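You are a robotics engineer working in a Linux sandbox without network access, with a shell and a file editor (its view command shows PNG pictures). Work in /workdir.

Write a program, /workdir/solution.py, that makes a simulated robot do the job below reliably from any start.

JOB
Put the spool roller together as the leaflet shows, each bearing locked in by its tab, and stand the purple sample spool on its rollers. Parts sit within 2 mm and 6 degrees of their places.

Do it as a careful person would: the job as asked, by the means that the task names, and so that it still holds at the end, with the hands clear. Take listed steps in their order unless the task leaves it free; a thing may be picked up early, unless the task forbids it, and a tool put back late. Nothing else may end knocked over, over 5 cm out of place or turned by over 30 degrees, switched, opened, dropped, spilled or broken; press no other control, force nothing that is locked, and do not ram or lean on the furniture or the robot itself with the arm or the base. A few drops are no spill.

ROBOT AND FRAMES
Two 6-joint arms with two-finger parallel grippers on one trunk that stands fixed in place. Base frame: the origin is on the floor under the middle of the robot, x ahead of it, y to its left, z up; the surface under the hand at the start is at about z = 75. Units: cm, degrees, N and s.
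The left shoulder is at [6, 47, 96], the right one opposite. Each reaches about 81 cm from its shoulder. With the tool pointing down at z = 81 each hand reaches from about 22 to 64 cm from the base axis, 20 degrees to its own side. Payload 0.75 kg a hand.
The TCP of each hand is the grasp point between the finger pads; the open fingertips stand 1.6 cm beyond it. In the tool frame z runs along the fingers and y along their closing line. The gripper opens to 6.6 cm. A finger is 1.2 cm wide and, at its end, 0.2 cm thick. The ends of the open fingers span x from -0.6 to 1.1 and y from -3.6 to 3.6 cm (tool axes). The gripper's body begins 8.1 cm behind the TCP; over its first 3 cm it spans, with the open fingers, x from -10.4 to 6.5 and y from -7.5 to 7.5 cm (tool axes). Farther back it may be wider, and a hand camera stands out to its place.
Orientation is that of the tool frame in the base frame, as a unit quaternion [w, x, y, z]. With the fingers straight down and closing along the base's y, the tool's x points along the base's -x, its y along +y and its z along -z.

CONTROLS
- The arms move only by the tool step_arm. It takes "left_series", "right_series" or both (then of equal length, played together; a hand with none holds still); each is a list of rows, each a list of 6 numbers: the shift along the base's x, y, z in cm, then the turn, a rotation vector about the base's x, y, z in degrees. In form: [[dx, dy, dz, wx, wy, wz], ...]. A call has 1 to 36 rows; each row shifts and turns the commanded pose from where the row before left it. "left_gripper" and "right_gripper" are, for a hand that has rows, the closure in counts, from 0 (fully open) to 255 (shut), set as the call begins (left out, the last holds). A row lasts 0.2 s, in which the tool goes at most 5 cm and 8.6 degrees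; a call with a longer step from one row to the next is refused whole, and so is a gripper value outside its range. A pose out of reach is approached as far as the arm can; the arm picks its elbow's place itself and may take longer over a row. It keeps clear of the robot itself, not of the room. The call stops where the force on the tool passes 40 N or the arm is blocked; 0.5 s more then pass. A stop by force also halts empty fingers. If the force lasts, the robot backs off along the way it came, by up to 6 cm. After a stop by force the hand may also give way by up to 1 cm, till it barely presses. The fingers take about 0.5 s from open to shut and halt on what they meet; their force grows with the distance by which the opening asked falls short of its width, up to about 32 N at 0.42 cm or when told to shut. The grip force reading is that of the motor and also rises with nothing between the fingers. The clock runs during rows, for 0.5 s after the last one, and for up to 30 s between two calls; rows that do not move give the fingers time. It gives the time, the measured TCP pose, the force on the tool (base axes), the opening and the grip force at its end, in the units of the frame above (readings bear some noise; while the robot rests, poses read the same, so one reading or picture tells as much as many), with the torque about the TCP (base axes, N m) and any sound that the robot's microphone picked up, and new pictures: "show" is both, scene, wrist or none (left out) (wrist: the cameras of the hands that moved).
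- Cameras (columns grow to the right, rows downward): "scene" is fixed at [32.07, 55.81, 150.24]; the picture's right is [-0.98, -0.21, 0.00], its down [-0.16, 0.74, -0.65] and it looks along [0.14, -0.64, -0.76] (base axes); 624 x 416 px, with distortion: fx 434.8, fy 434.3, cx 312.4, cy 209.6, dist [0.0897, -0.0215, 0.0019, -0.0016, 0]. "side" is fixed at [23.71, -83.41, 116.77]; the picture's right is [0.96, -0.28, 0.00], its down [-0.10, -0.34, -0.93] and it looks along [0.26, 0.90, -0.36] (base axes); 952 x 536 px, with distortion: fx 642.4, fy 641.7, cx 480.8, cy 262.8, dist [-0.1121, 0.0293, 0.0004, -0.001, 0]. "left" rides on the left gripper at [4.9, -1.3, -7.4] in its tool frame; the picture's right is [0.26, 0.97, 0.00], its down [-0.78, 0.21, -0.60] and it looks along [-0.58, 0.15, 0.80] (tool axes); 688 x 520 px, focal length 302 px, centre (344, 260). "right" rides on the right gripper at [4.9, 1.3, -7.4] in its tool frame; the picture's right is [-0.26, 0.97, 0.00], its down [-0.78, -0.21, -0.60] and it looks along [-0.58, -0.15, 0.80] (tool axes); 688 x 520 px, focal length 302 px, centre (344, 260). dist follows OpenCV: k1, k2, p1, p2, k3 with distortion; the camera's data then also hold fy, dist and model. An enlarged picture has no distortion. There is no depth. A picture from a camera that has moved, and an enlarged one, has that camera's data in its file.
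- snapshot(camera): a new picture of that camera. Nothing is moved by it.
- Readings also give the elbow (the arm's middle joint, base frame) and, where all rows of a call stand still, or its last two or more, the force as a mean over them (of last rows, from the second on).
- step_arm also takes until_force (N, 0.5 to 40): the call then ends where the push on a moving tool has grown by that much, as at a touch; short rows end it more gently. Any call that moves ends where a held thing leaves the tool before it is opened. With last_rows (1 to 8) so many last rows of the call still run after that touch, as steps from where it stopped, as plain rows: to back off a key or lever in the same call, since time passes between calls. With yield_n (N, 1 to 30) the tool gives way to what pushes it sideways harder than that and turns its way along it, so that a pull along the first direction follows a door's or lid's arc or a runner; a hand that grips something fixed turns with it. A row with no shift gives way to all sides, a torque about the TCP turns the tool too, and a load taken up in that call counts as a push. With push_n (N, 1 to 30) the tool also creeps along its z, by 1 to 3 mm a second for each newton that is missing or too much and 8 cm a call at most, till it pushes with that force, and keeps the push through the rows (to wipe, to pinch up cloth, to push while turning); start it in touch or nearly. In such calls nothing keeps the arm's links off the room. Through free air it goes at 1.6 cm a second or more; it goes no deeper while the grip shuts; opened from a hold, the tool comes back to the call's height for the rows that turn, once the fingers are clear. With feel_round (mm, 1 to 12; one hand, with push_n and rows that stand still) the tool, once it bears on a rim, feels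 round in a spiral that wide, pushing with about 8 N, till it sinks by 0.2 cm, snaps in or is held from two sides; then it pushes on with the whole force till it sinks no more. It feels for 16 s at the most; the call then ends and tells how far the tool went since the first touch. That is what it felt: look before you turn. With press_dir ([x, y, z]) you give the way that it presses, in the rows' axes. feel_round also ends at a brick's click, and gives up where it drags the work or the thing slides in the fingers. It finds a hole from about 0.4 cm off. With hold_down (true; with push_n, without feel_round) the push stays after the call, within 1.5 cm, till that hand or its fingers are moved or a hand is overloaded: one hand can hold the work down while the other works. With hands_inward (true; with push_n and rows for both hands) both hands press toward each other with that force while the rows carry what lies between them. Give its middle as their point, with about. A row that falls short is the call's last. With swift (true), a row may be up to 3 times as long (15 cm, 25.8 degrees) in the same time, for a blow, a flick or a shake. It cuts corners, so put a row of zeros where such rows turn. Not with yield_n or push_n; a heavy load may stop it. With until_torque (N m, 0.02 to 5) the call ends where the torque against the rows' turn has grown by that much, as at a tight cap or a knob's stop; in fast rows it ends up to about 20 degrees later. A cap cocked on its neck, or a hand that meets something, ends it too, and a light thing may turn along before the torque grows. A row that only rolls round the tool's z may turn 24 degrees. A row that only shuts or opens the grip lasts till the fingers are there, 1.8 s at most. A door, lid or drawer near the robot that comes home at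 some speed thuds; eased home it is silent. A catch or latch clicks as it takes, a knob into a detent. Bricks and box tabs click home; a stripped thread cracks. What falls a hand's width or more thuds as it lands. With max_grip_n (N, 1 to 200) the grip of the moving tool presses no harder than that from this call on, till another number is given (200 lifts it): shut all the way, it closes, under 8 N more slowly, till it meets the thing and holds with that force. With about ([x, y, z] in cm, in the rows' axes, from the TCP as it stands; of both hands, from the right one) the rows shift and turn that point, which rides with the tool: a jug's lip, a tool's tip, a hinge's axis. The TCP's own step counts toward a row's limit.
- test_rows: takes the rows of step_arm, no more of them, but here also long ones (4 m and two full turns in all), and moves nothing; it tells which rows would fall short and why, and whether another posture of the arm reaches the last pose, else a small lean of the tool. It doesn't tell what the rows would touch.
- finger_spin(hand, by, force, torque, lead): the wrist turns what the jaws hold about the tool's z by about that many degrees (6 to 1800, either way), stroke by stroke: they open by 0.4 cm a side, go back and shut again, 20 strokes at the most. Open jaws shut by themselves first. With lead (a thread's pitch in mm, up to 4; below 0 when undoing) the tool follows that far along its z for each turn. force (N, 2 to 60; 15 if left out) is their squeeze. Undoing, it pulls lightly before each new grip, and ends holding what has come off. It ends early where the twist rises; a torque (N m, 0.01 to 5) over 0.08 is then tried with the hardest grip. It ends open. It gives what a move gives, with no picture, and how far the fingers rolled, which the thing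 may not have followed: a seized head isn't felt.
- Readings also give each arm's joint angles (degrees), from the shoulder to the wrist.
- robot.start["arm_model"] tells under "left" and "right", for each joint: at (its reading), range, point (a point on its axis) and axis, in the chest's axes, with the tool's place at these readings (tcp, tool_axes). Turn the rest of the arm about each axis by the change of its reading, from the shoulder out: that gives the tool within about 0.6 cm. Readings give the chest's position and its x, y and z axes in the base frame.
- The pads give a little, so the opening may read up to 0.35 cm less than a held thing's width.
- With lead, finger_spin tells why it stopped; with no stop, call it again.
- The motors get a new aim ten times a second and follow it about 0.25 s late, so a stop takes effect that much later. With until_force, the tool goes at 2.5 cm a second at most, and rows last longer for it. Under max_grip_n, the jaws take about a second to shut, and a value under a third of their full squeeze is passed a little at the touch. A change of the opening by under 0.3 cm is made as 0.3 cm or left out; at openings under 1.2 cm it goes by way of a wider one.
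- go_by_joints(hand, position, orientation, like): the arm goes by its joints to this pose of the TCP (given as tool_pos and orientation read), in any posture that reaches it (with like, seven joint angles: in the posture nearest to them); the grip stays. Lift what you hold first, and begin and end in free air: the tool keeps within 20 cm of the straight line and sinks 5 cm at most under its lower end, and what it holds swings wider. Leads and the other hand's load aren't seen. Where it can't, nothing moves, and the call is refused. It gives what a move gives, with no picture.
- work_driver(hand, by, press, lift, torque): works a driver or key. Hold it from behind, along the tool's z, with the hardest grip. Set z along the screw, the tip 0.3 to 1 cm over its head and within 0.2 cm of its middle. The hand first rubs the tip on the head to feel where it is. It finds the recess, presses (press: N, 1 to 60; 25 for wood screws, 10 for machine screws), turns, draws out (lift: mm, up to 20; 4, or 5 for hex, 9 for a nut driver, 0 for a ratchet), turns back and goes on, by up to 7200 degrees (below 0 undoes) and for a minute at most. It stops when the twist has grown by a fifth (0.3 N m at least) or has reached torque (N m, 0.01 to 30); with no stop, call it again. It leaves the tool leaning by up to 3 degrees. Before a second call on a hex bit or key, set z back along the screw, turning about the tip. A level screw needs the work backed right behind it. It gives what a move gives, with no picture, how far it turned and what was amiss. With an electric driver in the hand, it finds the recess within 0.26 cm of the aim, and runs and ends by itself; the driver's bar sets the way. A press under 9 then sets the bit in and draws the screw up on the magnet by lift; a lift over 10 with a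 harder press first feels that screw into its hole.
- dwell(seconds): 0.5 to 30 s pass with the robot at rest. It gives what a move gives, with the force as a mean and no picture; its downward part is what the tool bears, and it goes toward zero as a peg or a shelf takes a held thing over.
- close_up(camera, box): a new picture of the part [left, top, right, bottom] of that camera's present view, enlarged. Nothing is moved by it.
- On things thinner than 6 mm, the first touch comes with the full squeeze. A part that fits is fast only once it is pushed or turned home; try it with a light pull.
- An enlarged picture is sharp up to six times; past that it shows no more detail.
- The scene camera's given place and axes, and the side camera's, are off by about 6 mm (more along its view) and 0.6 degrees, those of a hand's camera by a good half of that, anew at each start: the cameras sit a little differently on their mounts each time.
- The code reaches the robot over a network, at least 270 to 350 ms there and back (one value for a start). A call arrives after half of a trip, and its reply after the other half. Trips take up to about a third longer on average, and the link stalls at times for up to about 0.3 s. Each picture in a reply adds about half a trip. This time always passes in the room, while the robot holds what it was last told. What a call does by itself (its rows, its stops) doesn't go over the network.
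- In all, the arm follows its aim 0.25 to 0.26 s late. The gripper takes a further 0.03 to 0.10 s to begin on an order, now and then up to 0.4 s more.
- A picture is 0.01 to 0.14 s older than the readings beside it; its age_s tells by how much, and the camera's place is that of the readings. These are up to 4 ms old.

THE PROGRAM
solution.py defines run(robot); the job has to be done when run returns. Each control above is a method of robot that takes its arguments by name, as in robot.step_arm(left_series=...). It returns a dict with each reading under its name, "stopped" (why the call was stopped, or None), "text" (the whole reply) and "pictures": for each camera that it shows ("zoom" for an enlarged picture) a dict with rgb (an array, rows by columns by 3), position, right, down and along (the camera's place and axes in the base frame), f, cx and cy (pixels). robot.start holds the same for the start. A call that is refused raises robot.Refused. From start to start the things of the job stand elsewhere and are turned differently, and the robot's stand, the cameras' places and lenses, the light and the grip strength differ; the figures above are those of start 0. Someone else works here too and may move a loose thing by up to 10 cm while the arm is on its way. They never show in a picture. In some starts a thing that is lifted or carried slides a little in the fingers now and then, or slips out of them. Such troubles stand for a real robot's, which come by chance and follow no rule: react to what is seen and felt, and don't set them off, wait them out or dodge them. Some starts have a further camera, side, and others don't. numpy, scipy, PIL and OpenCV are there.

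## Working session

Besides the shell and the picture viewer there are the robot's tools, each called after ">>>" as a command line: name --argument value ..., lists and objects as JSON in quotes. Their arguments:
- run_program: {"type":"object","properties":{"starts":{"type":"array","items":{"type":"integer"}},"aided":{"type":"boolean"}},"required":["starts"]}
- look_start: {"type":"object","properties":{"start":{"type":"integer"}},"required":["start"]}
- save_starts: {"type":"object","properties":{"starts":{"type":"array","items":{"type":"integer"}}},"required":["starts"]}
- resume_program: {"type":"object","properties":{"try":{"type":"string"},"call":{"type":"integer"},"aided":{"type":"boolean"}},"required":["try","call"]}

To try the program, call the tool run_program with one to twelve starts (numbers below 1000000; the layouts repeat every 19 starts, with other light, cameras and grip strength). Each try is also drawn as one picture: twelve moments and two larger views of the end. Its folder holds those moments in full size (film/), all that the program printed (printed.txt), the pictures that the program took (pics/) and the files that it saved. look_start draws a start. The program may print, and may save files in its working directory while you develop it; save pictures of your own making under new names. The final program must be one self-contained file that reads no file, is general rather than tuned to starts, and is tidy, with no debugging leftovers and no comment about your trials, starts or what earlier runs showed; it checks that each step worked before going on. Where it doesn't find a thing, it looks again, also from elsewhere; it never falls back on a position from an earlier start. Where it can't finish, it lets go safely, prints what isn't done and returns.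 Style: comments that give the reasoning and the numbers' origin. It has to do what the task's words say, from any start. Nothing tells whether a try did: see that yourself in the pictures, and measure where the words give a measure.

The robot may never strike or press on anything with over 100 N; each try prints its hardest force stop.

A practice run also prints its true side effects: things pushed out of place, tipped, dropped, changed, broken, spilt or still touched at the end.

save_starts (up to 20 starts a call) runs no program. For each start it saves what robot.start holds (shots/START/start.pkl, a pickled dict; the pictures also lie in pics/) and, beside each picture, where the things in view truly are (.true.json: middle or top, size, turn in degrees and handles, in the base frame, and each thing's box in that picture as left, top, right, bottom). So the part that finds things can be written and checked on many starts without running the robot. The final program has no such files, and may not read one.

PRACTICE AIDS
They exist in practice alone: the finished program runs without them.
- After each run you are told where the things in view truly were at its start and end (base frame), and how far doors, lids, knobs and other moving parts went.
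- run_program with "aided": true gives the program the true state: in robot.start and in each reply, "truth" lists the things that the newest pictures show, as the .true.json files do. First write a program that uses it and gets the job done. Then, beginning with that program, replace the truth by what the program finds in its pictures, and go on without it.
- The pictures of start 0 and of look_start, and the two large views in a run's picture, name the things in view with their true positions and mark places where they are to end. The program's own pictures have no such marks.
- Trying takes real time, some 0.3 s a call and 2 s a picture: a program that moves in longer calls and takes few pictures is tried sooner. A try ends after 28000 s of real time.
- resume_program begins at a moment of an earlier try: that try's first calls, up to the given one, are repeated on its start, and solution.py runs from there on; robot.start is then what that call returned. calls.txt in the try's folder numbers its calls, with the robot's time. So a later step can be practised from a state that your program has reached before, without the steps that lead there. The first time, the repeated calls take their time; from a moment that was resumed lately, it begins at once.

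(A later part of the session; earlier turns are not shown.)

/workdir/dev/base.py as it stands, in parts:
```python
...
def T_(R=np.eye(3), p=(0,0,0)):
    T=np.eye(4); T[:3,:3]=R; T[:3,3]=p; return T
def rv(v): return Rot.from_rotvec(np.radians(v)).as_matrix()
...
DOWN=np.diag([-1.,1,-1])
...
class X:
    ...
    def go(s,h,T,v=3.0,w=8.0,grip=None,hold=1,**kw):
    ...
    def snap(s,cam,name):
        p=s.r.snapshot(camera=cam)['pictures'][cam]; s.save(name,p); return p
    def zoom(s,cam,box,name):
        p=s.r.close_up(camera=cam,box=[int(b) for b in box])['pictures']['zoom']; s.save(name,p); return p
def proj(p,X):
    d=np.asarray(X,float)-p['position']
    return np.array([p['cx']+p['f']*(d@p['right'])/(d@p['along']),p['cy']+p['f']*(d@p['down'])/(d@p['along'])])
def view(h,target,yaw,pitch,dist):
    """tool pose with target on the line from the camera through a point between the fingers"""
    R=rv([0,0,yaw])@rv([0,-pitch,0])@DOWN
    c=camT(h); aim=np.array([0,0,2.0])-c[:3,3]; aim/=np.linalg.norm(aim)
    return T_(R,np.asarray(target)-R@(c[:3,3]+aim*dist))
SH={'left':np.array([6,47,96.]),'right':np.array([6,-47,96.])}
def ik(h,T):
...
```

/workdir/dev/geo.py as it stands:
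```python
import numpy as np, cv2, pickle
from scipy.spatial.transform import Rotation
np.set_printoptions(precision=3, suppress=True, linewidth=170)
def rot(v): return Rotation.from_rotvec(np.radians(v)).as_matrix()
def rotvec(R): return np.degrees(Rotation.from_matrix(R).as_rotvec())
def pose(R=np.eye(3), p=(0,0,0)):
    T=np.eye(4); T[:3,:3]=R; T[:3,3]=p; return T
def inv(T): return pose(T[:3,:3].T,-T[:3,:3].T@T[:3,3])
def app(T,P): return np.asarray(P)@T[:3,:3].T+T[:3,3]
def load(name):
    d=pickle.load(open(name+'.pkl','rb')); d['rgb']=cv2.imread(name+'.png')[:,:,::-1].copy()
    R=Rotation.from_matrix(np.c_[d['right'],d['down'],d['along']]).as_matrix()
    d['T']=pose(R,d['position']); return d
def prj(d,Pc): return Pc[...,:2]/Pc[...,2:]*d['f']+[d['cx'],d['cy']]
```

View /tmp/m.png

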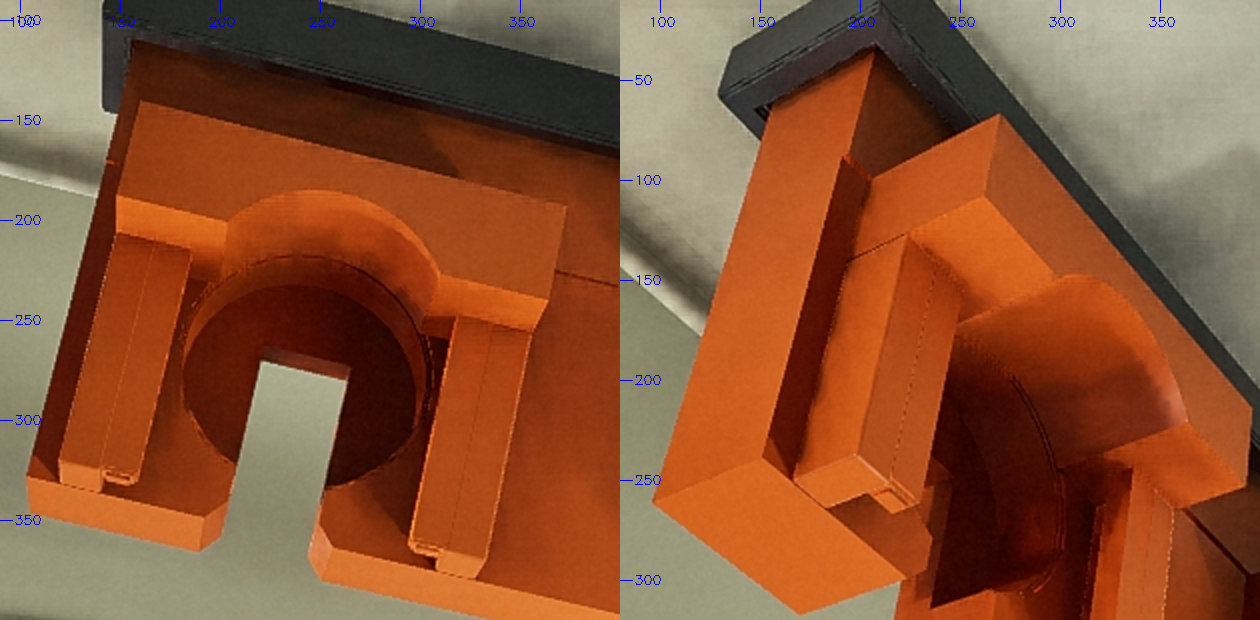

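```bash
cd /workdir; cat > dev/shape.py <<'E'
from geo import *
from scipy.ndimage import map_coordinates, gaussian_filter1d
AX={'x':(1,2,0),'y':(2,0,1),'z':(0,1,2)}
def lift(axis,uv,w):
    P=np.zeros((len(uv),3)); a,b,c=AX[axis]; P[:,a],P[:,b],P[:,c]=uv[:,0],uv[:,1],w; return P
def prism_planes(axis,poly,w0,w1):
    poly=np.asarray(poly,float); e=np.roll(poly,-1,0)-poly
    n=np.c_[e[:,1],-e[:,0]]/np.linalg.norm(e,axis=1)[:,None]
    n*=np.sign(((poly-poly.mean(0))*n).sum(1))[:,None]
    N=np.vstack([lift(axis,n,0),lift(axis,np.zeros((2,2)),[-1,1])])
    return np.c_[N,np.r_[(n*poly).sum(1),-min(w0,w1),max(w0,w1)]]
def ngon(c,r,n=40):
    a=(np.arange(n)+.5)*2*np.pi/n; return np.c_[np.cos(a),np.sin(a)]*r+c
class Shape:
    def __init__(s,step=0.25,counts=None):
        s.pieces=[]; s.P=[]; s.Tn=[]; s.limbs=[]; s.step=step; s.counts=iter(counts) if counts else None; s.made=[]; s.paint=[]
    def _n(s,L,lo):
        n=next(s.counts) if s.counts else max(lo,int(round(L/s.step))); s.made.append(n); return n
    def line(s,a,b,paint=False):
        a,b=np.array(a,float),np.array(b,float); L=np.linalg.norm(b-a); n=s._n(L,1)
        s.P.append(a+np.outer((np.arange(n)+.5)/n,b-a)); s.Tn.append(np.tile((b-a)/L,(n,1))); s.paint.append(np.full(n,paint))
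    def circle(s,axis,c,r,w,paint=False):
        n=s._n(2*np.pi*r,12); d=ngon(0,1,n)
        s.P.append(lift(axis,d*r+c,w)); s.Tn.append(lift(axis,np.c_[-d[:,1],d[:,0]],0)); s.paint.append(np.full(n,paint))
    def prism(s,axis,poly,w0,w1,cut=None,edges=True):
        poly=np.array(poly,float); s.pieces.append((prism_planes(axis,poly,w0,w1),cut))
        if not edges: return
        A,B=lift(axis,poly,w0),lift(axis,poly,w1)
        for i in range(len(poly)): s.line(A[i-1],A[i]); s.line(B[i-1],B[i]); s.line(A[i],B[i])
    def box(s,x0,x1,y0,y1,z0,z1,**k): s.prism('z',[(x0,y0),(x1,y0),(x1,y1),(x0,y1)],z0,z1,**k)
    def cyl(s,axis,c,r,w0,w1,cut=None,rims=True):
        c=np.array(c,float); s.pieces.append((prism_planes(axis,ngon(c,r,64 if r>3 else 40),w0,w1),cut))
        if rims: s.circle(axis,c,r,w0); s.circle(axis,c,r,w1)
        n=s._n(abs(w1-w0),2); s.limbs.append((axis,c,r,w0+(np.arange(n)+.5)/n*(w1-w0)))
    def inside(s,P):
        o=np.zeros(P.shape[:-1],bool)
        for pl,cut in s.pieces:
            i=(P@pl[:,:3].T<=pl[:,3]+1e-6).all(-1)
            if cut is not None: i&=~(P@cut[:,:3].T<cut[:,3]).all(-1)
            o|=i
        return o
    def done(s,like=None):
        P,T,paint=np.vstack(s.P),np.vstack(s.Tn),np.concatenate(s.paint)
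        if like is None:
            a=np.cross(T,np.eye(3)[np.abs(T).argmin(1)]); a/=np.linalg.norm(a,axis=1)[:,None]; b=np.cross(T,a)
            d=ngon(0,1,16); D=a[:,None]*d[:,:1]+b[:,None]*d[:,1:]
            occ=s.inside(P[:,None]+0.03*D); n=occ.sum(1)
            keep=((n>0)&(n<=6))|((n>=10)&(n<=14))|paint
            _,first=np.unique(np.round(P/0.02).astype(int),axis=0,return_index=True); u=np.zeros(len(P),bool); u[first]=True
            s.keep=keep&u
            out=(D*~occ[...,None]).sum(1)[s.keep]; s.out=out/(np.linalg.norm(out,axis=1)[:,None]+1e-9)
        else: s.keep,s.out=like.keep,like.out
        s.pts,s.tan=P[s.keep],T[s.keep]
        return s
    def samples(s,eye):
        P,T,O=[s.pts],[s.tan],[s.out]
        for axis,c,r,w in s.limbs:
            a,b,_=AX[axis]; e=eye[[a,b]]-c; D=np.linalg.norm(e)
            th=np.arccos(min(1,r/D))
            for sg in(-1,1):
                an=np.arctan2(e[1],e[0])+sg*th; d=np.tile([np.cos(an),np.sin(an)],(len(w),1))
                P.append(lift(axis,c+r*d,w)); T.append(lift(axis,0*d,1)); O.append(lift(axis,d,0))
        return np.vstack(P),np.vstack(T),np.vstack(O)
    def hits(s,eye,P,far=1.0):
        """which of the rays from eye to P (times far) pass through the shape"""
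        V=P-eye; o=np.zeros(len(P),bool)
        def span(pl):
            den=V@pl[:,:3].T; den[np.abs(den)<1e-9]=1e-9; t=(pl[:,3]-pl[:,:3]@eye)/den
            return np.where(den<0,t,0).max(1),np.where(den>0,t,far).min(1).clip(max=far)
        for pl,cut in s.pieces:
            a,b=span(pl); h=a<b
            if cut is not None:
                c,d=span(cut); h&=~((c<=a)&(d>=b))
            o|=h
        return o
def edge_points(d,shape,T):
    eye=inv(T)[:3,3]; P,Tn,O=shape.samples(eye)
    vis=~shape.hits(eye,P+0.03*O)
    Pc=app(T,P); u=prj(d,Pc); t=prj(d,Pc+1e-3*Tn@T[:3,:3].T)-u; L=np.linalg.norm(t,axis=1)
    vis&=(L>1e-3*d['f']/Pc[:,2]*0.25)&(Pc[:,2]>1)
    t/=L[:,None]+1e-12; n=np.c_[-t[:,1],t[:,0]]
    H,W=d['rgb'].shape[:2]; vis&=(u[:,0]>3)&(u[:,1]>3)&(u[:,0]<W-4)&(u[:,1]<H-4)
    return P,u,n,vis
def profiles(img,u,n,R,step=1.0):
    s=np.arange(-R,R+.01,step); t=np.c_[n[:,1],-n[:,0]]; acc=0
    for k in(-2,-1,0,1,2):
        q=(u[:,None]+s[None,:,None]*n[:,None]+k*step*t[:,None]-0.5).astype(np.float32)
        acc=acc+cv2.remap(img,q[...,0],q[...,1],cv2.INTER_LINEAR,borderMode=cv2.BORDER_REPLICATE)
    return s,acc/5
def peaks(d,u,n,R):
    if 'img' not in d: d['img']=np.sqrt(d['rgb'].astype(np.float32)+4)
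    s,pr=profiles(d['img'],u,n,R)
    g=np.linalg.norm(gaussian_filter1d(pr,1.0,axis=1,order=1,mode='nearest'),axis=2)
    m=g[:,1:-1]; pk=(m>g[:,:-2])&(m>=g[:,2:])
    off=0.5*(g[:,:-2]-g[:,2:])/np.minimum(g[:,:-2]-2*m+g[:,2:],-1e-6)
    return s[1:-1]+np.clip(off,-.5,.5),np.where(pk,np.minimum(m,0.8)*(m>0.07),0)
def pick(pos,st,cur,sig):
    w=st*np.exp(-0.5*((pos-cur[:,None])/sig)**2); k=w.argmax(1); i=np.arange(len(k))
    return pos[i,k],w[i,k]
def draw(d,shape,T,im=None,col=(0,255,0),sc=1):
    if im is None: im=cv2.resize(d['rgb'][:,:,::-1],None,fx=sc,fy=sc,interpolation=cv2.INTER_CUBIC)
    P,u,n,vis=edge_points(d,shape,T)
    for p,m in zip(u[vis]*sc-0.5,n[vis]):
        t=np.array([m[1],-m[0]])*1.5
        cv2.line(im,tuple(np.int32((p-t)*16)),tuple(np.int32((p+t)*16)),col,1,cv2.LINE_AA,4)
    return im
def coarse(d,shape,T,mask,rng=120):
    """2-D shift that lays the model's outline on a colour mask"""
    P,u,n,vis=edge_points(d,shape,T)
    eye=inv(T)[:3,3]; H,W=mask.shape
    g=np.stack(np.meshgrid(np.arange(-rng,W+rng,4),np.arange(-rng,H+rng,4)),-1)
    rays=np.concatenate([(g-[d['cx'],d['cy']])/d['f'],np.ones(g.shape[:2]+(1,))],-1).reshape(-1,3)
    m=shape.hits(eye,app(inv(T),rays),100).reshape(g.shape[:2]).astype(np.float32)
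    mk=mask[::4,::4].astype(np.float32)
    r=cv2.matchTemplate(m,mk*2-0.8,cv2.TM_CCORR); y,x=np.unravel_index(r.argmax(),r.shape)
    sh=-(np.array([x,y])*4-rng); T=T.copy(); T[:2,3]+=sh*T[2,3]/d['f']; return T
def bundle(ds,Ts,make,par,free,sigs=(16,12,8,6,4,3,2,1.5,1.2,1.2),par_from=4,masks=None):
    par=dict(par); Ts=list(Ts)
    for it,sig in enumerate(sigs):
        sh=make(par).done(); fr=free if it>=par_from else []
        var=[make({**par,k:par[k]+1e-3},sh.made).done(sh) for k in fr]
        obs=[]
        for i,(d,T) in enumerate(zip(ds,Ts)):
            P,u,n,vis=edge_points(d,sh,T)
            if masks: vis[vis]&=~masks[i][np.int32(u[vis,1]),np.int32(u[vis,0])]
            eye=inv(T)[:3,3]; P,u,n=P[vis],u[vis],n[vis]
            J=[]
            for k in range(6):
                e=np.zeros(6); e[k]=1e-3
                J.append(((prj(d,app(T@pose(rot(e[3:]),e[:3]),P))-u)*n).sum(1)/1e-3)
            for v in var: J.append(((prj(d,app(T,v.samples(eye)[0][vis]))-u)*n).sum(1)/1e-3)
            obs.append((np.array(J).T,)+peaks(d,u,n,int(2.5*sig)+3))
        N=6*len(ds)+len(fr); x=np.zeros(N)
        for _ in range(6):
            A=np.eye(N)*1e-2; A[6*len(ds):,6*len(ds):]*=3000; b=np.zeros(N); rms=[]
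            for i,(J,pos,st) in enumerate(obs):
                ix=np.r_[6*i:6*i+6,6*len(ds):N]; r,w=pick(pos,st,J@x[ix],sig)
                A[np.ix_(ix,ix)]+=J.T@(J*w[:,None]); b[ix]+=J.T@(w*r)
                rms.append((np.sqrt((w*(r-J@x[ix])**2).sum()/w.sum()),(w>0.05).mean()))
            x=np.linalg.solve(A,b)
        for i in range(len(ds)): Ts[i]=Ts[i]@pose(rot(x[6*i+3:6*i+6]),x[6*i:6*i+3])
        for k,v in zip(fr,x[6*len(ds):]): par[k]+=v
    print('rms,frac',np.round(rms,2).tolist()); print({k:round(float(par[k]),3) for k in free})
    return Ts,par
E
cat > dev/m_frame.py <<'E'
from shape import *
def make(p,counts=None):
    s=Shape(0.2,counts); g=lambda k:p[k]
    L,H,t,cx,cz,r,pd,sw,sz,ch=[p[k] for k in 'L H t cx cz r pd sw sz ch'.split()]
    s.box(-L,L,-t,t,0,1.4)
    for m in(-1,1):
        c=m*cx; cut=prism_planes('y',ngon([cz,c],r),t-pd,3)
        s.prism('y',[(1.4,m*L),(H,m*L),(H,c+m*(sw+ch)),(H-p['ch2'],c+m*sw),(1.4,c+m*sw)],-t,t,cut=cut)
        s.prism('y',[(1.4,0),(H,0),(H,c-m*(sw+ch)),(H-p['ch2'],c-m*sw),(1.4,c-m*sw)],-t,t,cut=cut)
        s.box(c-sw,c+sw,-t,t,1.4,sz,cut=cut)
        s.circle('y',[cz,c],r,t); s.circle('y',[cz,c],r,t-pd); s.circle('y',[p['cz2'],c],p['r2'],p['cy'])
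        s.box(c-p['cw'],c+p['cw'],t,p['cy'],p['c0'],p['c1'],cut=prism_planes('y',ngon([p['cz2'],c],p['r2']),t-.01,3))
        for k in(-1,1):
            w=np.sqrt(p['r2']**2-(p['cz2']-p['c1'])**2); s.line([c+k*w,t,p['c1']],[c+k*w,p['cy'],p['c1']])
            s.box(c+k*p['pw'],c+k*p['cw'],t,p['ry'],p['c1'],p['rz'])
            s.box(c+k*p['lw'],c+k*p['pw'],p['ly'],p['ry'],p['c1'],p['lz'])
    return s
par=dict(L=5.2,H=5,t=.6,cx=3,cz=3.3,cz2=3.3,r=1.13,r2=1.13,pd=.75,sw=.45,sz=2.85,ch=.15,ch2=.2,cy=1.9,cw=1.95,c0=1.5,c1=2.6,pw=1.55,lw=1.22,ry=1.25,ly=1.0,rz=4.8,lz=4.75)
if __name__=='__main__':
    ds=[load(f'../runs/004_start1/f{i}z') for i in range(13)]
    W=pose(rot([0,0,-2]),[45.3-0.023,22.1-0.65,75.4])
    sh=make(par).done(); Ts=[]; masks=[]
    for d in ds:
        c=d['rgb'].astype(float); m=(c[...,0]>1.6*c[...,1])&(c[...,0]>60)
        Ts.append(coarse(d,sh,inv(d['T'])@W,m))
        masks.append(cv2.dilate(cv2.erode(((c.max(2)<70)&~m).astype(np.uint8),np.ones((25,25))),np.ones((33,33)))>0)
    free=[k for k in par if k not in('L','H')]
    Ts,par=bundle(ds,Ts,make,par,free,sigs=(16,16,12,12,8,8,6,6,5,4,4,3,3,2,2,1.5,1.2,1.2),masks=masks)
    pickle.dump((Ts,par),open('frame_fit.pkl','wb'))
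    sh=make(par).done()
    ims=[draw(ds[i],sh,Ts[i]) for i in (3,4,7,2)]
    cv2.imwrite('/tmp/m.png',np.vstack([np.hstack(ims[:2]),np.hstack(ims[2:])]))
    for d,T in zip(ds,Ts):
        C=W@inv(T); print(C[:3,3]-d['T'][:3,3],rotvec(C[:3,:3]@d['T'][:3,:3].T),d['read']['left_joint angles'])
E
cd dev; time python3 m_frame.py
```

```text
rms,frac [[0.35, 0.96], [0.46, 0.99], [0.87, 0.68], [0.41, 0.98], [0.46, 0.99], [0.52, 0.99], [0.41, 0.98], [0.41, 0.99], [0.4, 0.98], [0.45, 0.99], [0.44, 1.0], [0.76, 0.94], [0.78, 0.85]]
{'t': 0.567, 'cx': 3.0, 'cz': 3.429, 'cz2': 3.394, 'r': 1.128, 'r2': 1.11, 'pd': 0.718, 'sw': 0.417, 'sz': 2.984, 'ch': 0.172, 'ch2': 0.208, 'cy': 1.937, 'cw': 1.901, 'c0': 1.89, 'c1': 2.8, 'pw': 1.525, 'lw': 1.213, 'ry': 1.189, 'ly': 0.931, 'rz': 4.978, 'lz': 4.952}
[0.294 0.395 0.045] [ 1.543  1.252 -3.537] [27.2, 50.1, 0.0, 57.3, 12.6, 97.7, 26.4]
[ 0.32   0.668 -0.101] [ 3.182  0.681 -3.842] [38.2, 23.5, 0.0, 103.9, -8.5, 45.6, 43.3]
[ 4.235  1.038 -1.143] [ 3.197 -3.326 -3.823] [49.5, 16.1, 0.0, 122.6, -49.4, 30.3, 90.5]
[ 0.447  0.233 -0.088] [ 2.34   0.888 -4.759] [27.9, 12.3, 0.0, 126.1, 25.1, 20.2, -39.4]
[ 0.536 -0.387  0.009] [ 0.131  0.022 -4.949] [1.1, 24.2, 0.0, 113.3, 51.2, 57.1, -123.6]
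[ 0.6   -0.181  0.208] [ 2.78   1.029 -4.537] [21.5, 23.9, 0.0, 102.7, 19.6, 51.1, -80.5]
[0.751 0.031 0.287] [ 3.104  1.268 -3.522] [34.6, 32.4, 0.0, 86.3, -7.3, 68.5, -52.3]
[ 0.746 -0.11   0.402] [ 3.264  1.413 -2.61 ] [42.1, 43.9, 0.0, 69.7, -19.4, 87.9, -43.7]
[ 0.497 -0.341  0.036] [ 1.967  1.13  -4.245] [21.5, 36.2, 0.0, 81.0, 14.8, 71.9, -119.3]
[0.684 0.012 0.157] [ 2.719  1.217 -3.971] [29.8, 29.7, 0.0, 92.5, 1.9, 60.0, -61.2]
[ 0.272  0.552 -0.105] [ 2.931  0.843 -3.964] [34.0, 29.2, 0.0, 93.5, 0.3, 58.0, 33.8]
[0.138 0.968 0.13 ] [ 0.645  0.97  -3.269] [41.1, 30.1, 0.0, 91.4, -12.8, 58.8, 92.2]
[0.236 0.917 0.283] [-0.886  2.127 -2.708] [39.4, 39.5, 0.0, 74.4, -9.6, 74.1, 131.7]
real	0m11.351s
user	0m15.876s
sys	0m0.574s
```

View /tmp/m.png

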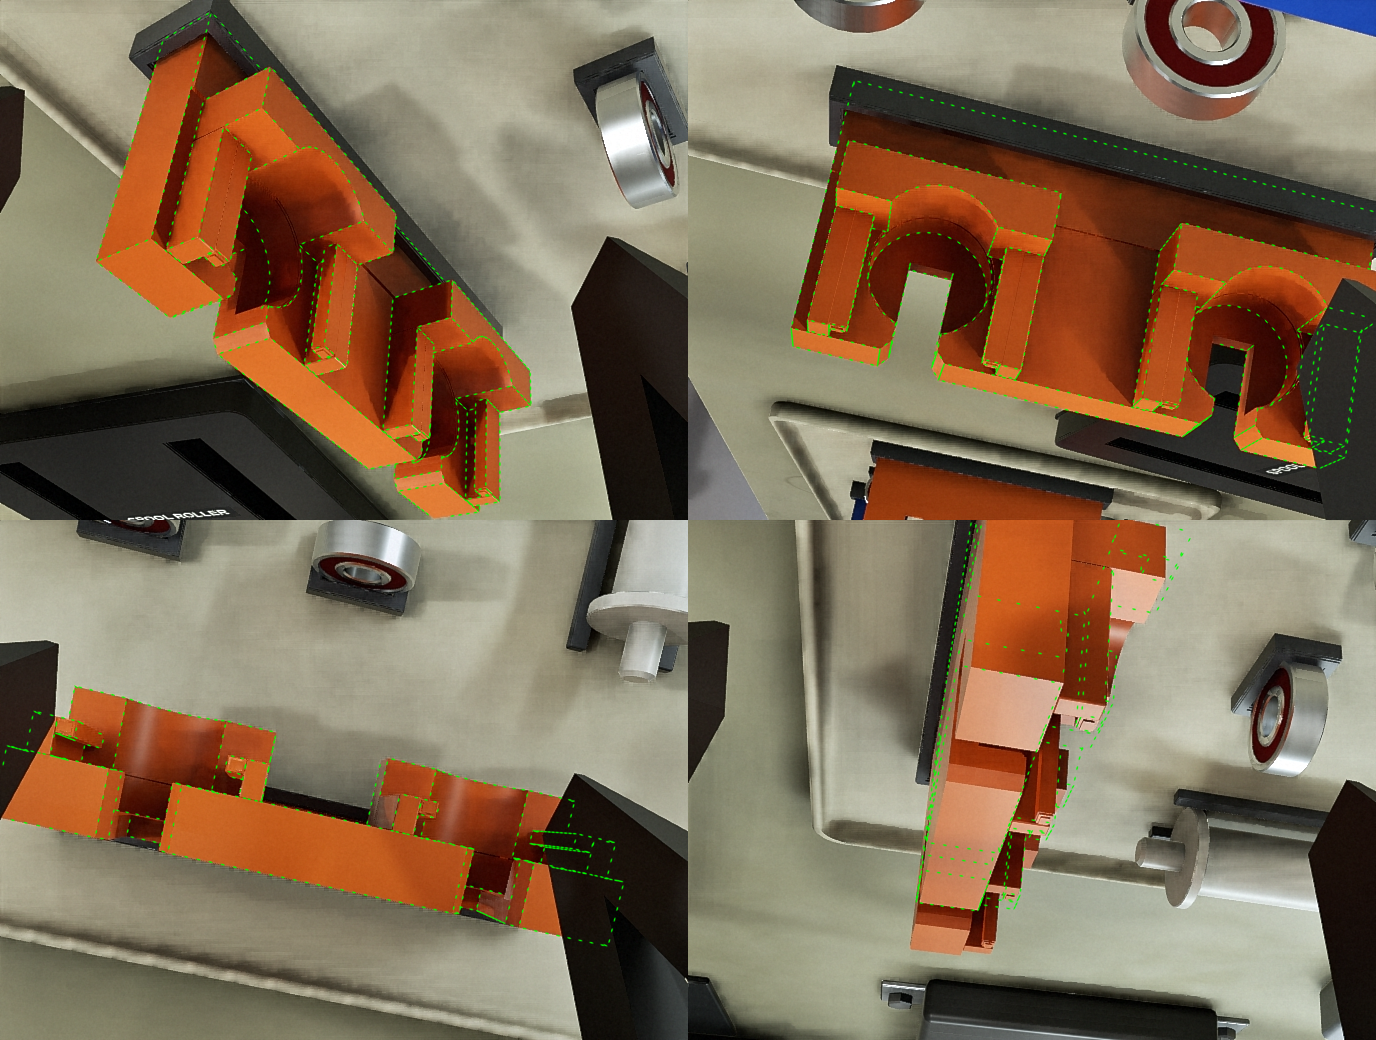

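```bash
cd /workdir/dev; cat > m_rest.py <<'E'
from shape import *
import sys
def ring(s,a,b,w,h,z0=0):
    s.box(-a-w,a+w,-b-w,-b,z0,h); s.box(-a-w,a+w,b,b+w,z0,h); s.box(-a-w,-a,-b,b,z0,h); s.box(a,a+w,-b,b,z0,h)
def tab(p,counts=None):
    s=Shape(0.15,counts); s.box(-1.5,1.5,-p['t'],p['t'],0,p['bz']); s.box(-p['hw'],p['hw'],p['y0'],p['y1'],p['hz'],p['H'])
    ring(s,p['a'],p['b'],p['w'],p['h'],p['z0']); return s
def bearing(p,counts=None):
    s=Shape(0.15,counts); cut=prism_planes('y',ngon([1.1,0],p['ri']),-1,1); s.cyl('y',[1.1,0],1.1,-p['t'],p['t'],cut=cut)
    for m in(-1,1):
        s.circle('y',[1.1,0],p['ri'],m*p['t']); s.circle('y',[1.1,0],p['s0'],m*p['t'],True); s.circle('y',[1.1,0],p['s1'],m*p['t'],True)
    ring(s,p['a'],p['b'],p['w'],p['h'],p['z0']); return s
def roller(p,counts=None):
    s=Shape(0.15,counts); c=[1.3,0]
    s.cyl('y',c,p['r'],-p['f0'],p['f0'])
    for m in(-1,1):
        s.cyl('y',c,p['R'],m*p['f0'],m*p['f1']); s.cyl('y',c,p['rs'],m*p['f1'],m*4.15)
        s.box(m*p['a'],m*p['b'],-p['l'],p['l'],0,p['h'])
    return s
def guide(p,counts=None):
    s=Shape(0.15,counts); cut=prism_planes('x',ngon([0,p['cz']],p['ri']),-1,1)
    s.box(-p['tx'],p['tx'],-p['ty'],p['ty'],0,p['cz']-.7); s.cyl('x',[0,p['cz']],1.0,-p['t'],p['t'],cut=cut)
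    for m in(-1,1): s.circle('x',[0,p['cz']],p['ri'],m*p['t'])
    ring(s,p['a'],p['a'],p['w'],p['h'],0); return s
def base(p,counts=None):
    s=Shape(0.25,counts); X,Y,H=p['X'],6.5,p['H']; y0,y1,sl=p['y0'],p['y1'],p['sl']; c=p['c']
    s.box(-X,X,-Y,Y,0,p['fl'],edges=False)
    for m in(-1,1):
        s.box(-X,X,m*y1,m*Y,0,H,edges=False); s.box(m*sl,m*X,y0,y1,0,H,edges=False); s.box(m*sl,m*X,-y1,-y0,0,H,edges=False)
        s.box(-X,X,m*p['g'],m*y0,0,H,edges=False)
        for z in(p['z0'],H):
            s.line([m*X,-Y+c,z],[m*X,Y-c,z],True); s.line([-X+c,m*Y,z],[X-c,m*Y,z],True)
        for z in(H,):
            for y in(y0,y1): s.line([-sl,m*y,z],[sl,m*y,z])
            for x in(-sl,sl): s.line([x,m*y0,z],[x,m*y1,z])
        s.line([p['gx']-p['g'],m*p['g'],H],[p['gx']+p['g'],m*p['g'],H]); s.line([p['gx']+m*p['g'],-p['g'],H],[p['gx']+m*p['g'],p['g'],H])
        s.box(m*X,p['gx']+m*p['g'],-p['g'],p['g'],0,H,edges=False)
    return s
def spool(p,counts=None):
    s=Shape(0.4,counts); c=[6.6,0]; cut=prism_planes('y',ngon(c,p['ri']),-4,4)
    s.cyl('y',c,p['r'],-p['f0'],p['f0'],cut=cut)
    for m in(-1,1): s.cyl('y',c,6.6,m*p['f0'],m*p['f1'],cut=cut); s.circle('y',c,p['ri'],m*p['f1'])
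    return s
import m_frame
def fholder(p,counts=None):
    s=m_frame.make(pickle.load(open('frame_fit.pkl','rb'))[1],counts); ring(s,p['a'],p['b'],p['w'],p['h']); return s
def corr(d,side):
    # rough correction of the camera from the frame fits
    T=d['T'].copy()
    if side=='left': T[:3,:3]=rot([2.5,1,-4])@T[:3,:3]; T[:3,3]+=[.45,.2,.1]
    return T
J={'tab':(tab,dict(t=.15,bz=2.2,hw=1.0,y0=-.6,y1=.6,hz=2.3,H=3.6,a=1.55,b=.2,w=.3,h=.8,z0=0),'004_start1/t',range(6),[40.2+0,32.4,75.4],lambda c:c[...,2]>1.5*c[...,0]),
 'bearing':(bearing,dict(t=.35,ri=.4,s0=.6,s1=.92,a=.8,b=.38,w=.3,h=.5,z0=0),'004_start1/b',range(3),[40.5,27.6,75.4],lambda c:(c[...,0]>2*c[...,1])|(c.max(2)<90)),
 'roller':(roller,dict(r=.9,R=1.3,f0=2.7,f1=3.0,rs=.39,a=.85,b=1.15,l=3.3,h=.3),'004_start1/r',range(3),[51.8,30.2,75.4],lambda c:(c[...,2]>.93*c[...,1])),
 'guide':(guide,dict(tx=.5,ty=.5,t=.5,cz=3.6,ri=.4,a=.55,w=.3,h=.8),'004_start1/g',(0,2,3),[46,42.4,75.4],lambda c:(c[...,1]>1.4*c[...,0])|(c.max(2)<90)),
 'base':(base,dict(X=6.6,H=1.4,y0=3.15,y1=4.35,sl=5.25,c=.6,fl=.3,g=.55,gx=-5.6,z0=0.0),'004_start5/a',range(7),[41.5,-13.9,75],lambda c:c.max(2)<100),
 'spool':(spool,dict(r=5.8,ri=2.6,f0=2.25,f1=2.5),'004_start5/s',range(4),[42.1,-50.2,75.4],lambda c:(c.max(2)<70)|(c[...,2]>1.3*c[...,1])),
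}
if __name__=='__main__':
    ims=[]
    for name in sys.argv[1:]:
        make,par,pre,idx,p,mf=J[name]
        yaw={'base':-17,'spool':3}.get(name,-2)
        if name=='tab': p=[40.2,32.4,75.4]
        ds=[load(f'../runs/{pre}{i}z') for i in idx]
        W=pose(rot([0,0,yaw]),p); sh=make(par).done()
        Ts=[coarse(d,sh,inv(corr(d,'left' if 'start1' in pre else 'right'))@W,mf(d['rgb'].astype(float))) for d in ds]
        print(name); Ts,par=bundle(ds,Ts,make,par,[k for k in par if k not in('c','fl')],sigs=(16,16,12,12,8,8,6,6,5,4,4,3,3,2,2,1.5,1.2,1.2),par_from=2)
        pickle.dump((Ts,par),open(name+'_fit.pkl','wb'))
        sh=make(par).done(); ims+=[cv2.resize(draw(d,sh,T,col=(0,0,255)),None,fx=.7,fy=.7,interpolation=cv2.INTER_AREA) for d,T in list(zip(ds,Ts))[:3]]
    cv2.imwrite('/tmp/m.png',np.vstack([np.hstack(ims[i:i+3]) for i in range(0,len(ims),3)]))
E
python3 m_rest.py tab bearing roller guide
```

```text
tab
rms,frac [[0.68, 0.55], [0.47, 0.93], [0.91, 0.61], [0.63, 0.91], [0.56, 0.97], [0.91, 0.48]]
{'t': 0.152, 'bz': 2.319, 'hw': 1.067, 'y0': -0.538, 'y1': 0.559, 'hz': 2.357, 'H': 3.494, 'a': 1.523, 'b': 0.167, 'w': 0.321, 'h': 0.791, 'z0': -0.061}
bearing
rms,frac [[0.76, 0.97], [0.75, 1.0], [0.8, 0.99]]
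{'t': 0.345, 'ri': 0.436, 's0': 0.602, 's1': 0.926, 'a': 0.795, 'b': 0.372, 'w': 0.306, 'h': 0.342, 'z0': -0.019}
roller
rms,frac [[0.56, 0.99], [0.46, 0.99], [0.58, 0.99]]
{'r': 0.931, 'R': 1.315, 'f0': 2.773, 'f1': 3.094, 'rs': 0.394, 'a': 0.867, 'b': 1.27, 'l': 3.592, 'h': 0.243}
guide
rms,frac [[0.43, 0.99], [0.43, 0.99], [0.65, 0.93]]
{'tx': 0.508, 'ty': 0.566, 't': 0.501, 'cz': 3.651, 'ri': 0.473, 'a': 0.569, 'w': 0.276, 'h': 0.666}
```

View /tmp/m.png

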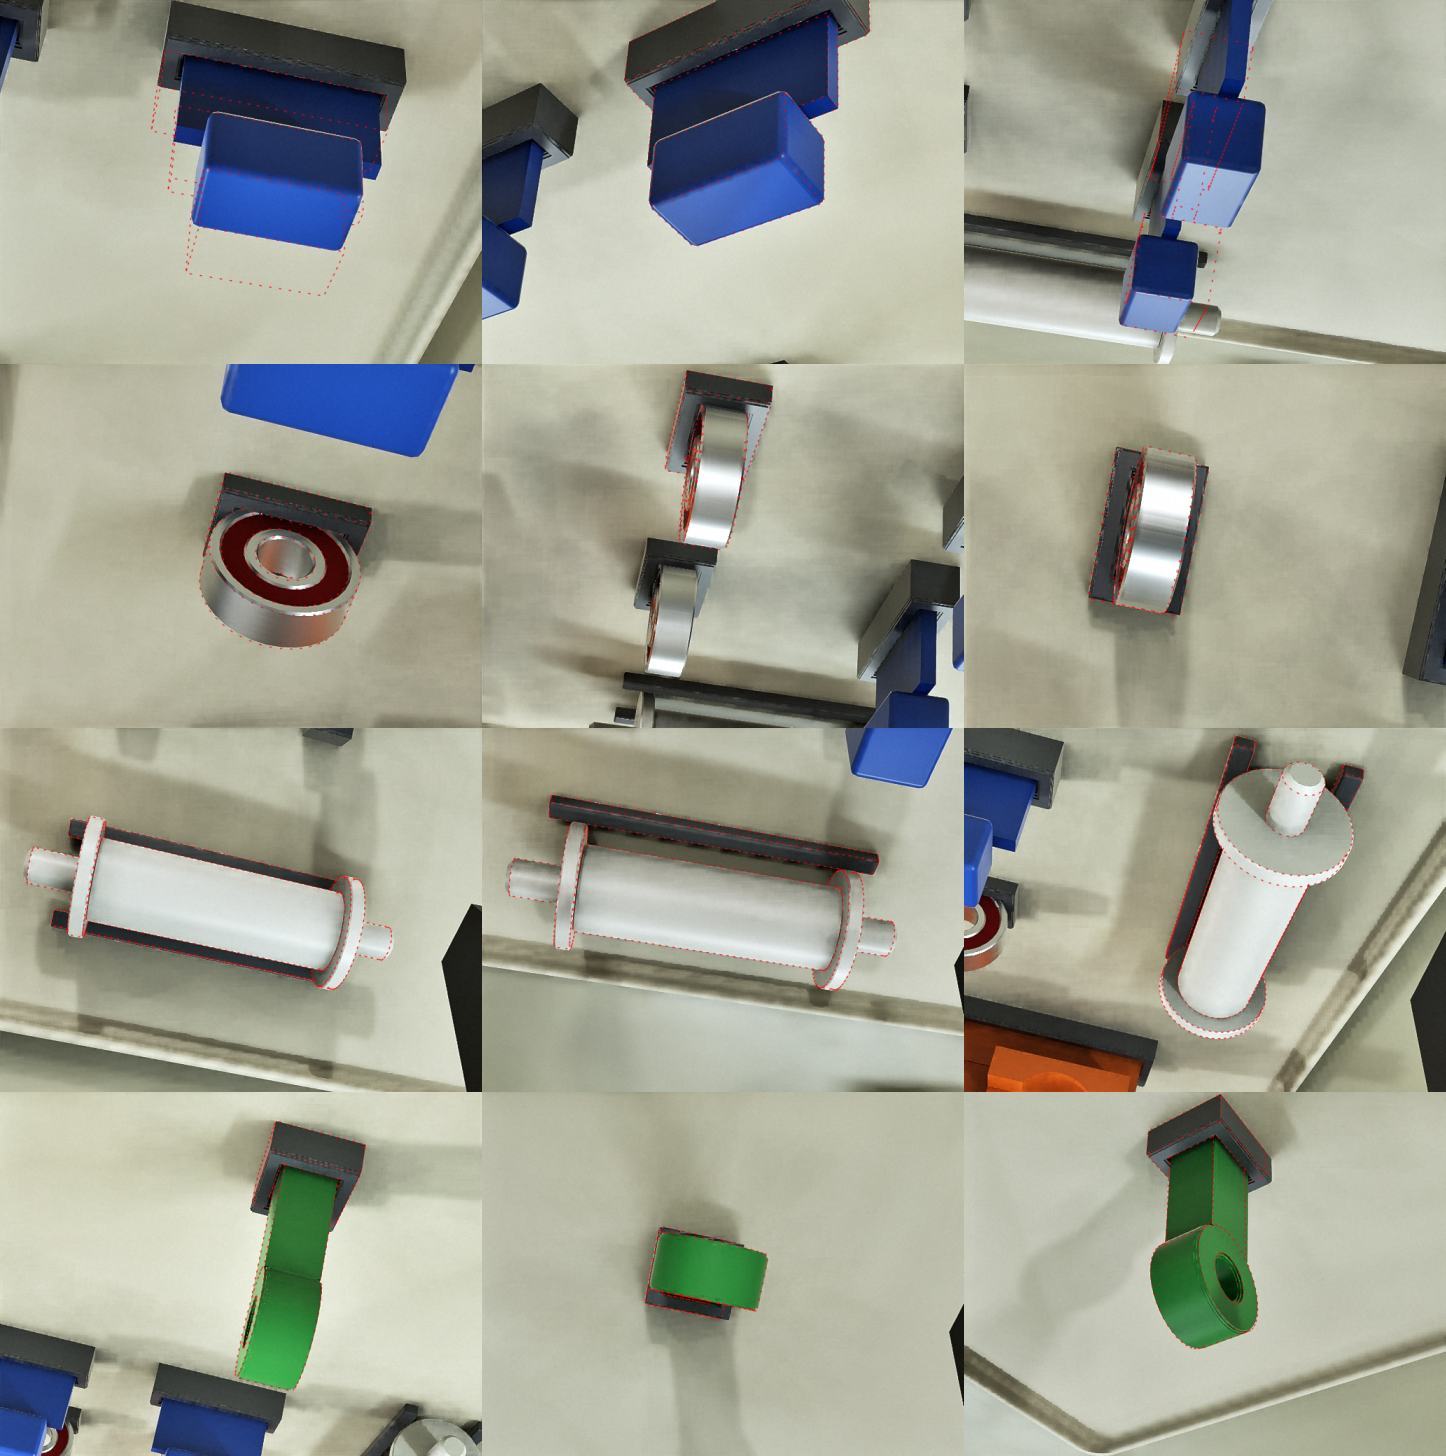

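```bash
cd /workdir/dev; python3 - <<'E'
s=open('m_rest.py').read()
s=s.replace("""s.box(-p['hw'],p['hw'],p['y0'],p['y1'],p['hz'],p['H'])
""","""rbox(s,[-p['hw'],p['y0'],p['hz']],[p['hw'],p['y1'],p['H']],p['rr'])
""").replace("def tab(","""def rbox(s,lo,hi,r):
    lo,hi=np.array(lo)+r,np.array(hi)-r
    for k,ax in enumerate('xyz'):
        e=np.eye(3)[k]*r; s.box(*np.c_[lo-e,hi+e].ravel(),edges=False); a,b,c=AX[ax]
        for u in(lo[a],hi[a]):
            for v in(lo[b],hi[b]): s.cyl(ax,[u,v],r,lo[c],hi[c],rims=False)
def tab(""").replace("bz=2.2,hw=1.0,y0=-.6,y1=.6,hz=2.3,H=3.6,a=1.55,b=.2","bz=2.4,hw=1.1,y0=-.6,y1=.6,hz=2.4,H=3.6,rr=.12,a=1.53,b=.18").replace("lambda c:c[...,2]>1.5*c[...,0])","lambda c:(c[...,2]>1.5*c[...,0])|(c.max(2)<90))")
s=s.replace("ring(s,p['a'],p['a'],p['w'],p['h'],0)","ring(s,p['a'],p['b'],p['w'],p['h'],0)").replace("a=.55,w=.3,h=.8","a=.53,b=.6,w=.3,h=.7")
s=s.replace("'004_start1/t',range(6)","'004_start1/t',(0,1,3,4,5)")
open('m_rest.py','w').write(s)
E
python3 m_rest.py guide; python3 m_rest.py tab base spool
```

```text
guide
rms,frac [[0.41, 0.99], [0.46, 1.0], [0.57, 0.98]]
{'tx': 0.504, 'ty': 0.621, 't': 0.501, 'cz': 3.609, 'ri': 0.464, 'a': 0.567, 'b': 0.677, 'w': 0.277, 'h': 0.669}
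tab
rms,frac [[0.56, 0.99], [0.6, 0.93], [0.56, 0.9], [0.54, 0.93], [0.62, 0.93]]
{'t': 0.153, 'bz': 2.513, 'hw': 1.082, 'y0': -0.535, 'y1': 0.564, 'hz': 2.539, 'H': 3.678, 'rr': -0.0, 'a': 1.556, 'b': 0.209, 'w': 0.283, 'h': 0.97, 'z0': 0.102}
base
rms,frac [[0.37, 0.91], [0.33, 0.89], [0.55, 0.84], [0.43, 0.91], [0.42, 0.87], [0.39, 0.91], [0.31, 0.9]]
{'X': 6.606, 'H': 1.228, 'y0': 3.026, 'y1': 4.266, 'sl': 5.219, 'g': 0.613, 'gx': -5.691, 'z0': 0.173}
spool
rms,frac [[0.66, 0.88], [0.31, 0.99], [0.36, 1.0], [0.3, 1.0]]
{'r': 5.69, 'ri': 2.697, 'f0': 2.21, 'f1': 2.508}
```

View /tmp/m.png

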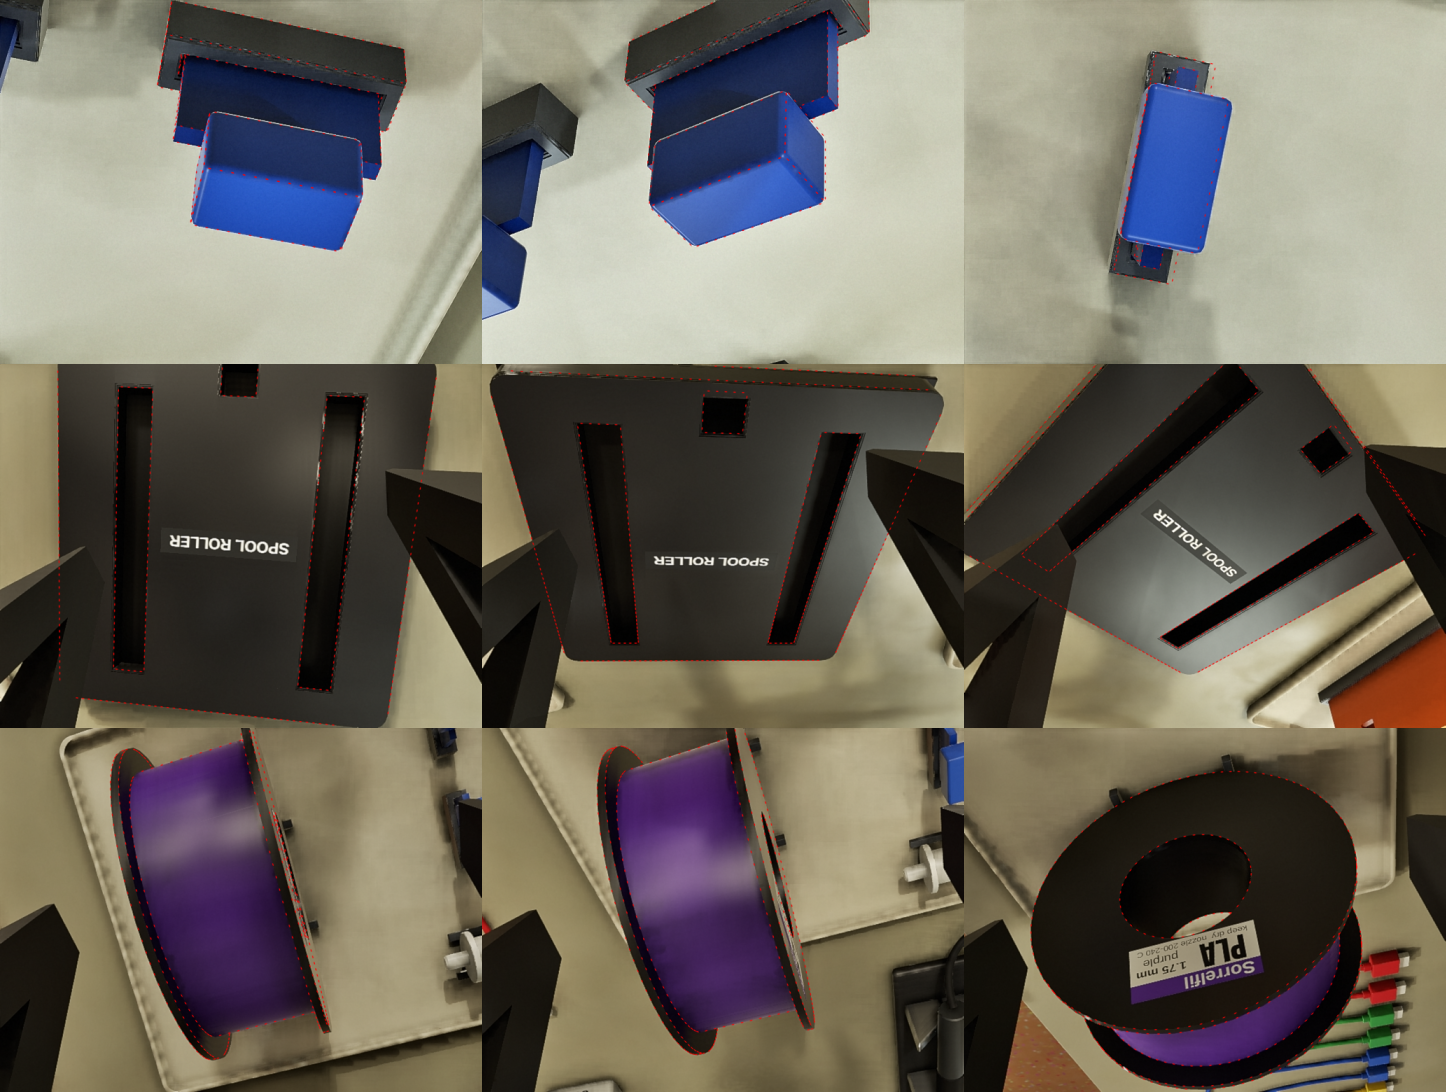

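```bash
cd /workdir; cat > dev/e3.py <<'E'
def fk(h,q):
    s=1 if h=='right' else -1
    A=rv([0,0,s*q[0]]); B=A@rv([0,q[1]+q[3],0]); R=B@rv([0,0,s*q[4]])@rv([0,q[5],0])@rv([0,0,s*q[6]])
    return T_(R,SH[h]+A@rv([0,q[1]+11.31,0])@[0,0,30.594]+B@[0,0,30.]+20*R[:,2])
def run(robot):
    x=X(robot)
    tr={}
    for t in robot.start['truth']: tr.setdefault(t['name'],[]).append(np.array(t['centre']))
    for k in tr: tr[k].sort(key=lambda c:-c[1])
    if tr['roller base'][0][1]<-10:
        # fingers from the other hand
        P=np.array([38,-10,88.])
        x.go('right',T_(DOWN,P))
        x.go('left',view('left',P+[0,0,2],-80,45,20))
        for i,(y,g) in enumerate([(10,0),(55,0),(100,0),(145,0),(190,0),(100,255),(-35,255),(10,255)]):
            x.go('right',T_(rv([0,0,y])@DOWN,P),grip=g,hold=4)
            p=x.snap('left',f'o{i}'); u=proj(p,P+[0,0,2]); r=110
            x.zoom('left',[max(0,u[0]-r*1.32),max(0,u[1]-r),min(688,u[0]+r*1.32),min(520,u[1]+r)],f'o{i}z')
        x.go('left',T_(DOWN,[44,25,88]))
        for i,g in enumerate([0,60,120,170,210,255]):
            x.go('left',T_(DOWN,[44,25,88]),grip=g,hold=6); x.snap('left',f'own{i}'); x.zoom('left',[200,130,480,340],f'own{i}z')
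        x.go('left',T_(DOWN,[35,30,104]))
        B=tr['roller base'][0]
        x.go('right',T_(DOWN,B+[10.5,0,10]),grip=255)
        x.go('right',T_(DOWN,B+[10.5,0,1.9]),hold=3); x.snap('right','push0')
        for k in range(7): x.go('right',T_(DOWN,B+[9.5-k,0,1.9]),v=.3,hold=2)
        x.snap('right','push1')
        x.go('right',T_(DOWN,B+[6,0,12]))
    else:
        h='left'; x.go('right',T_(DOWN,[35,-30,104]))
        F=tr['side frame'][0]; T0=view(h,F,-70,0,15); x.go(h,T0,hold=3)
        log=[]
        p=x.snap(h,'z'); u=proj(p,F); r=115; box=[max(0,u[0]-r*1.32),max(0,u[1]-r),min(688,u[0]+r*1.32),min(520,u[1]+r)]
        def at(T,pic=False,**k):
            x.go(h,T,**k); log.append((T.copy(),{k:v for k,v in x.last.items() if k not in('pictures','truth')}))
            if pic: x.zoom(h,box,f'k{len(log)-1}')
        q0=ik(h,T0)
        for j,amp in[(0,1.2),(1,1.6),(3,2),(4,4),(5,3),(6,3)]:
            for i,a in enumerate([.25,.5,.75,1,.8,.6,.4,.2,0,-.25,-.5,-1,-.75,-.5,-.25,0]):
                q=q0.copy(); q[j]+=a*amp; at(fk(h,q),pic=i in(3,5,8,11,13,15),hold=2)
        pickle.dump(log,open('log.pkl','wb'))
E
cat dev/base.py dev/e3.py > solution.py
```

```text
(no output)
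```

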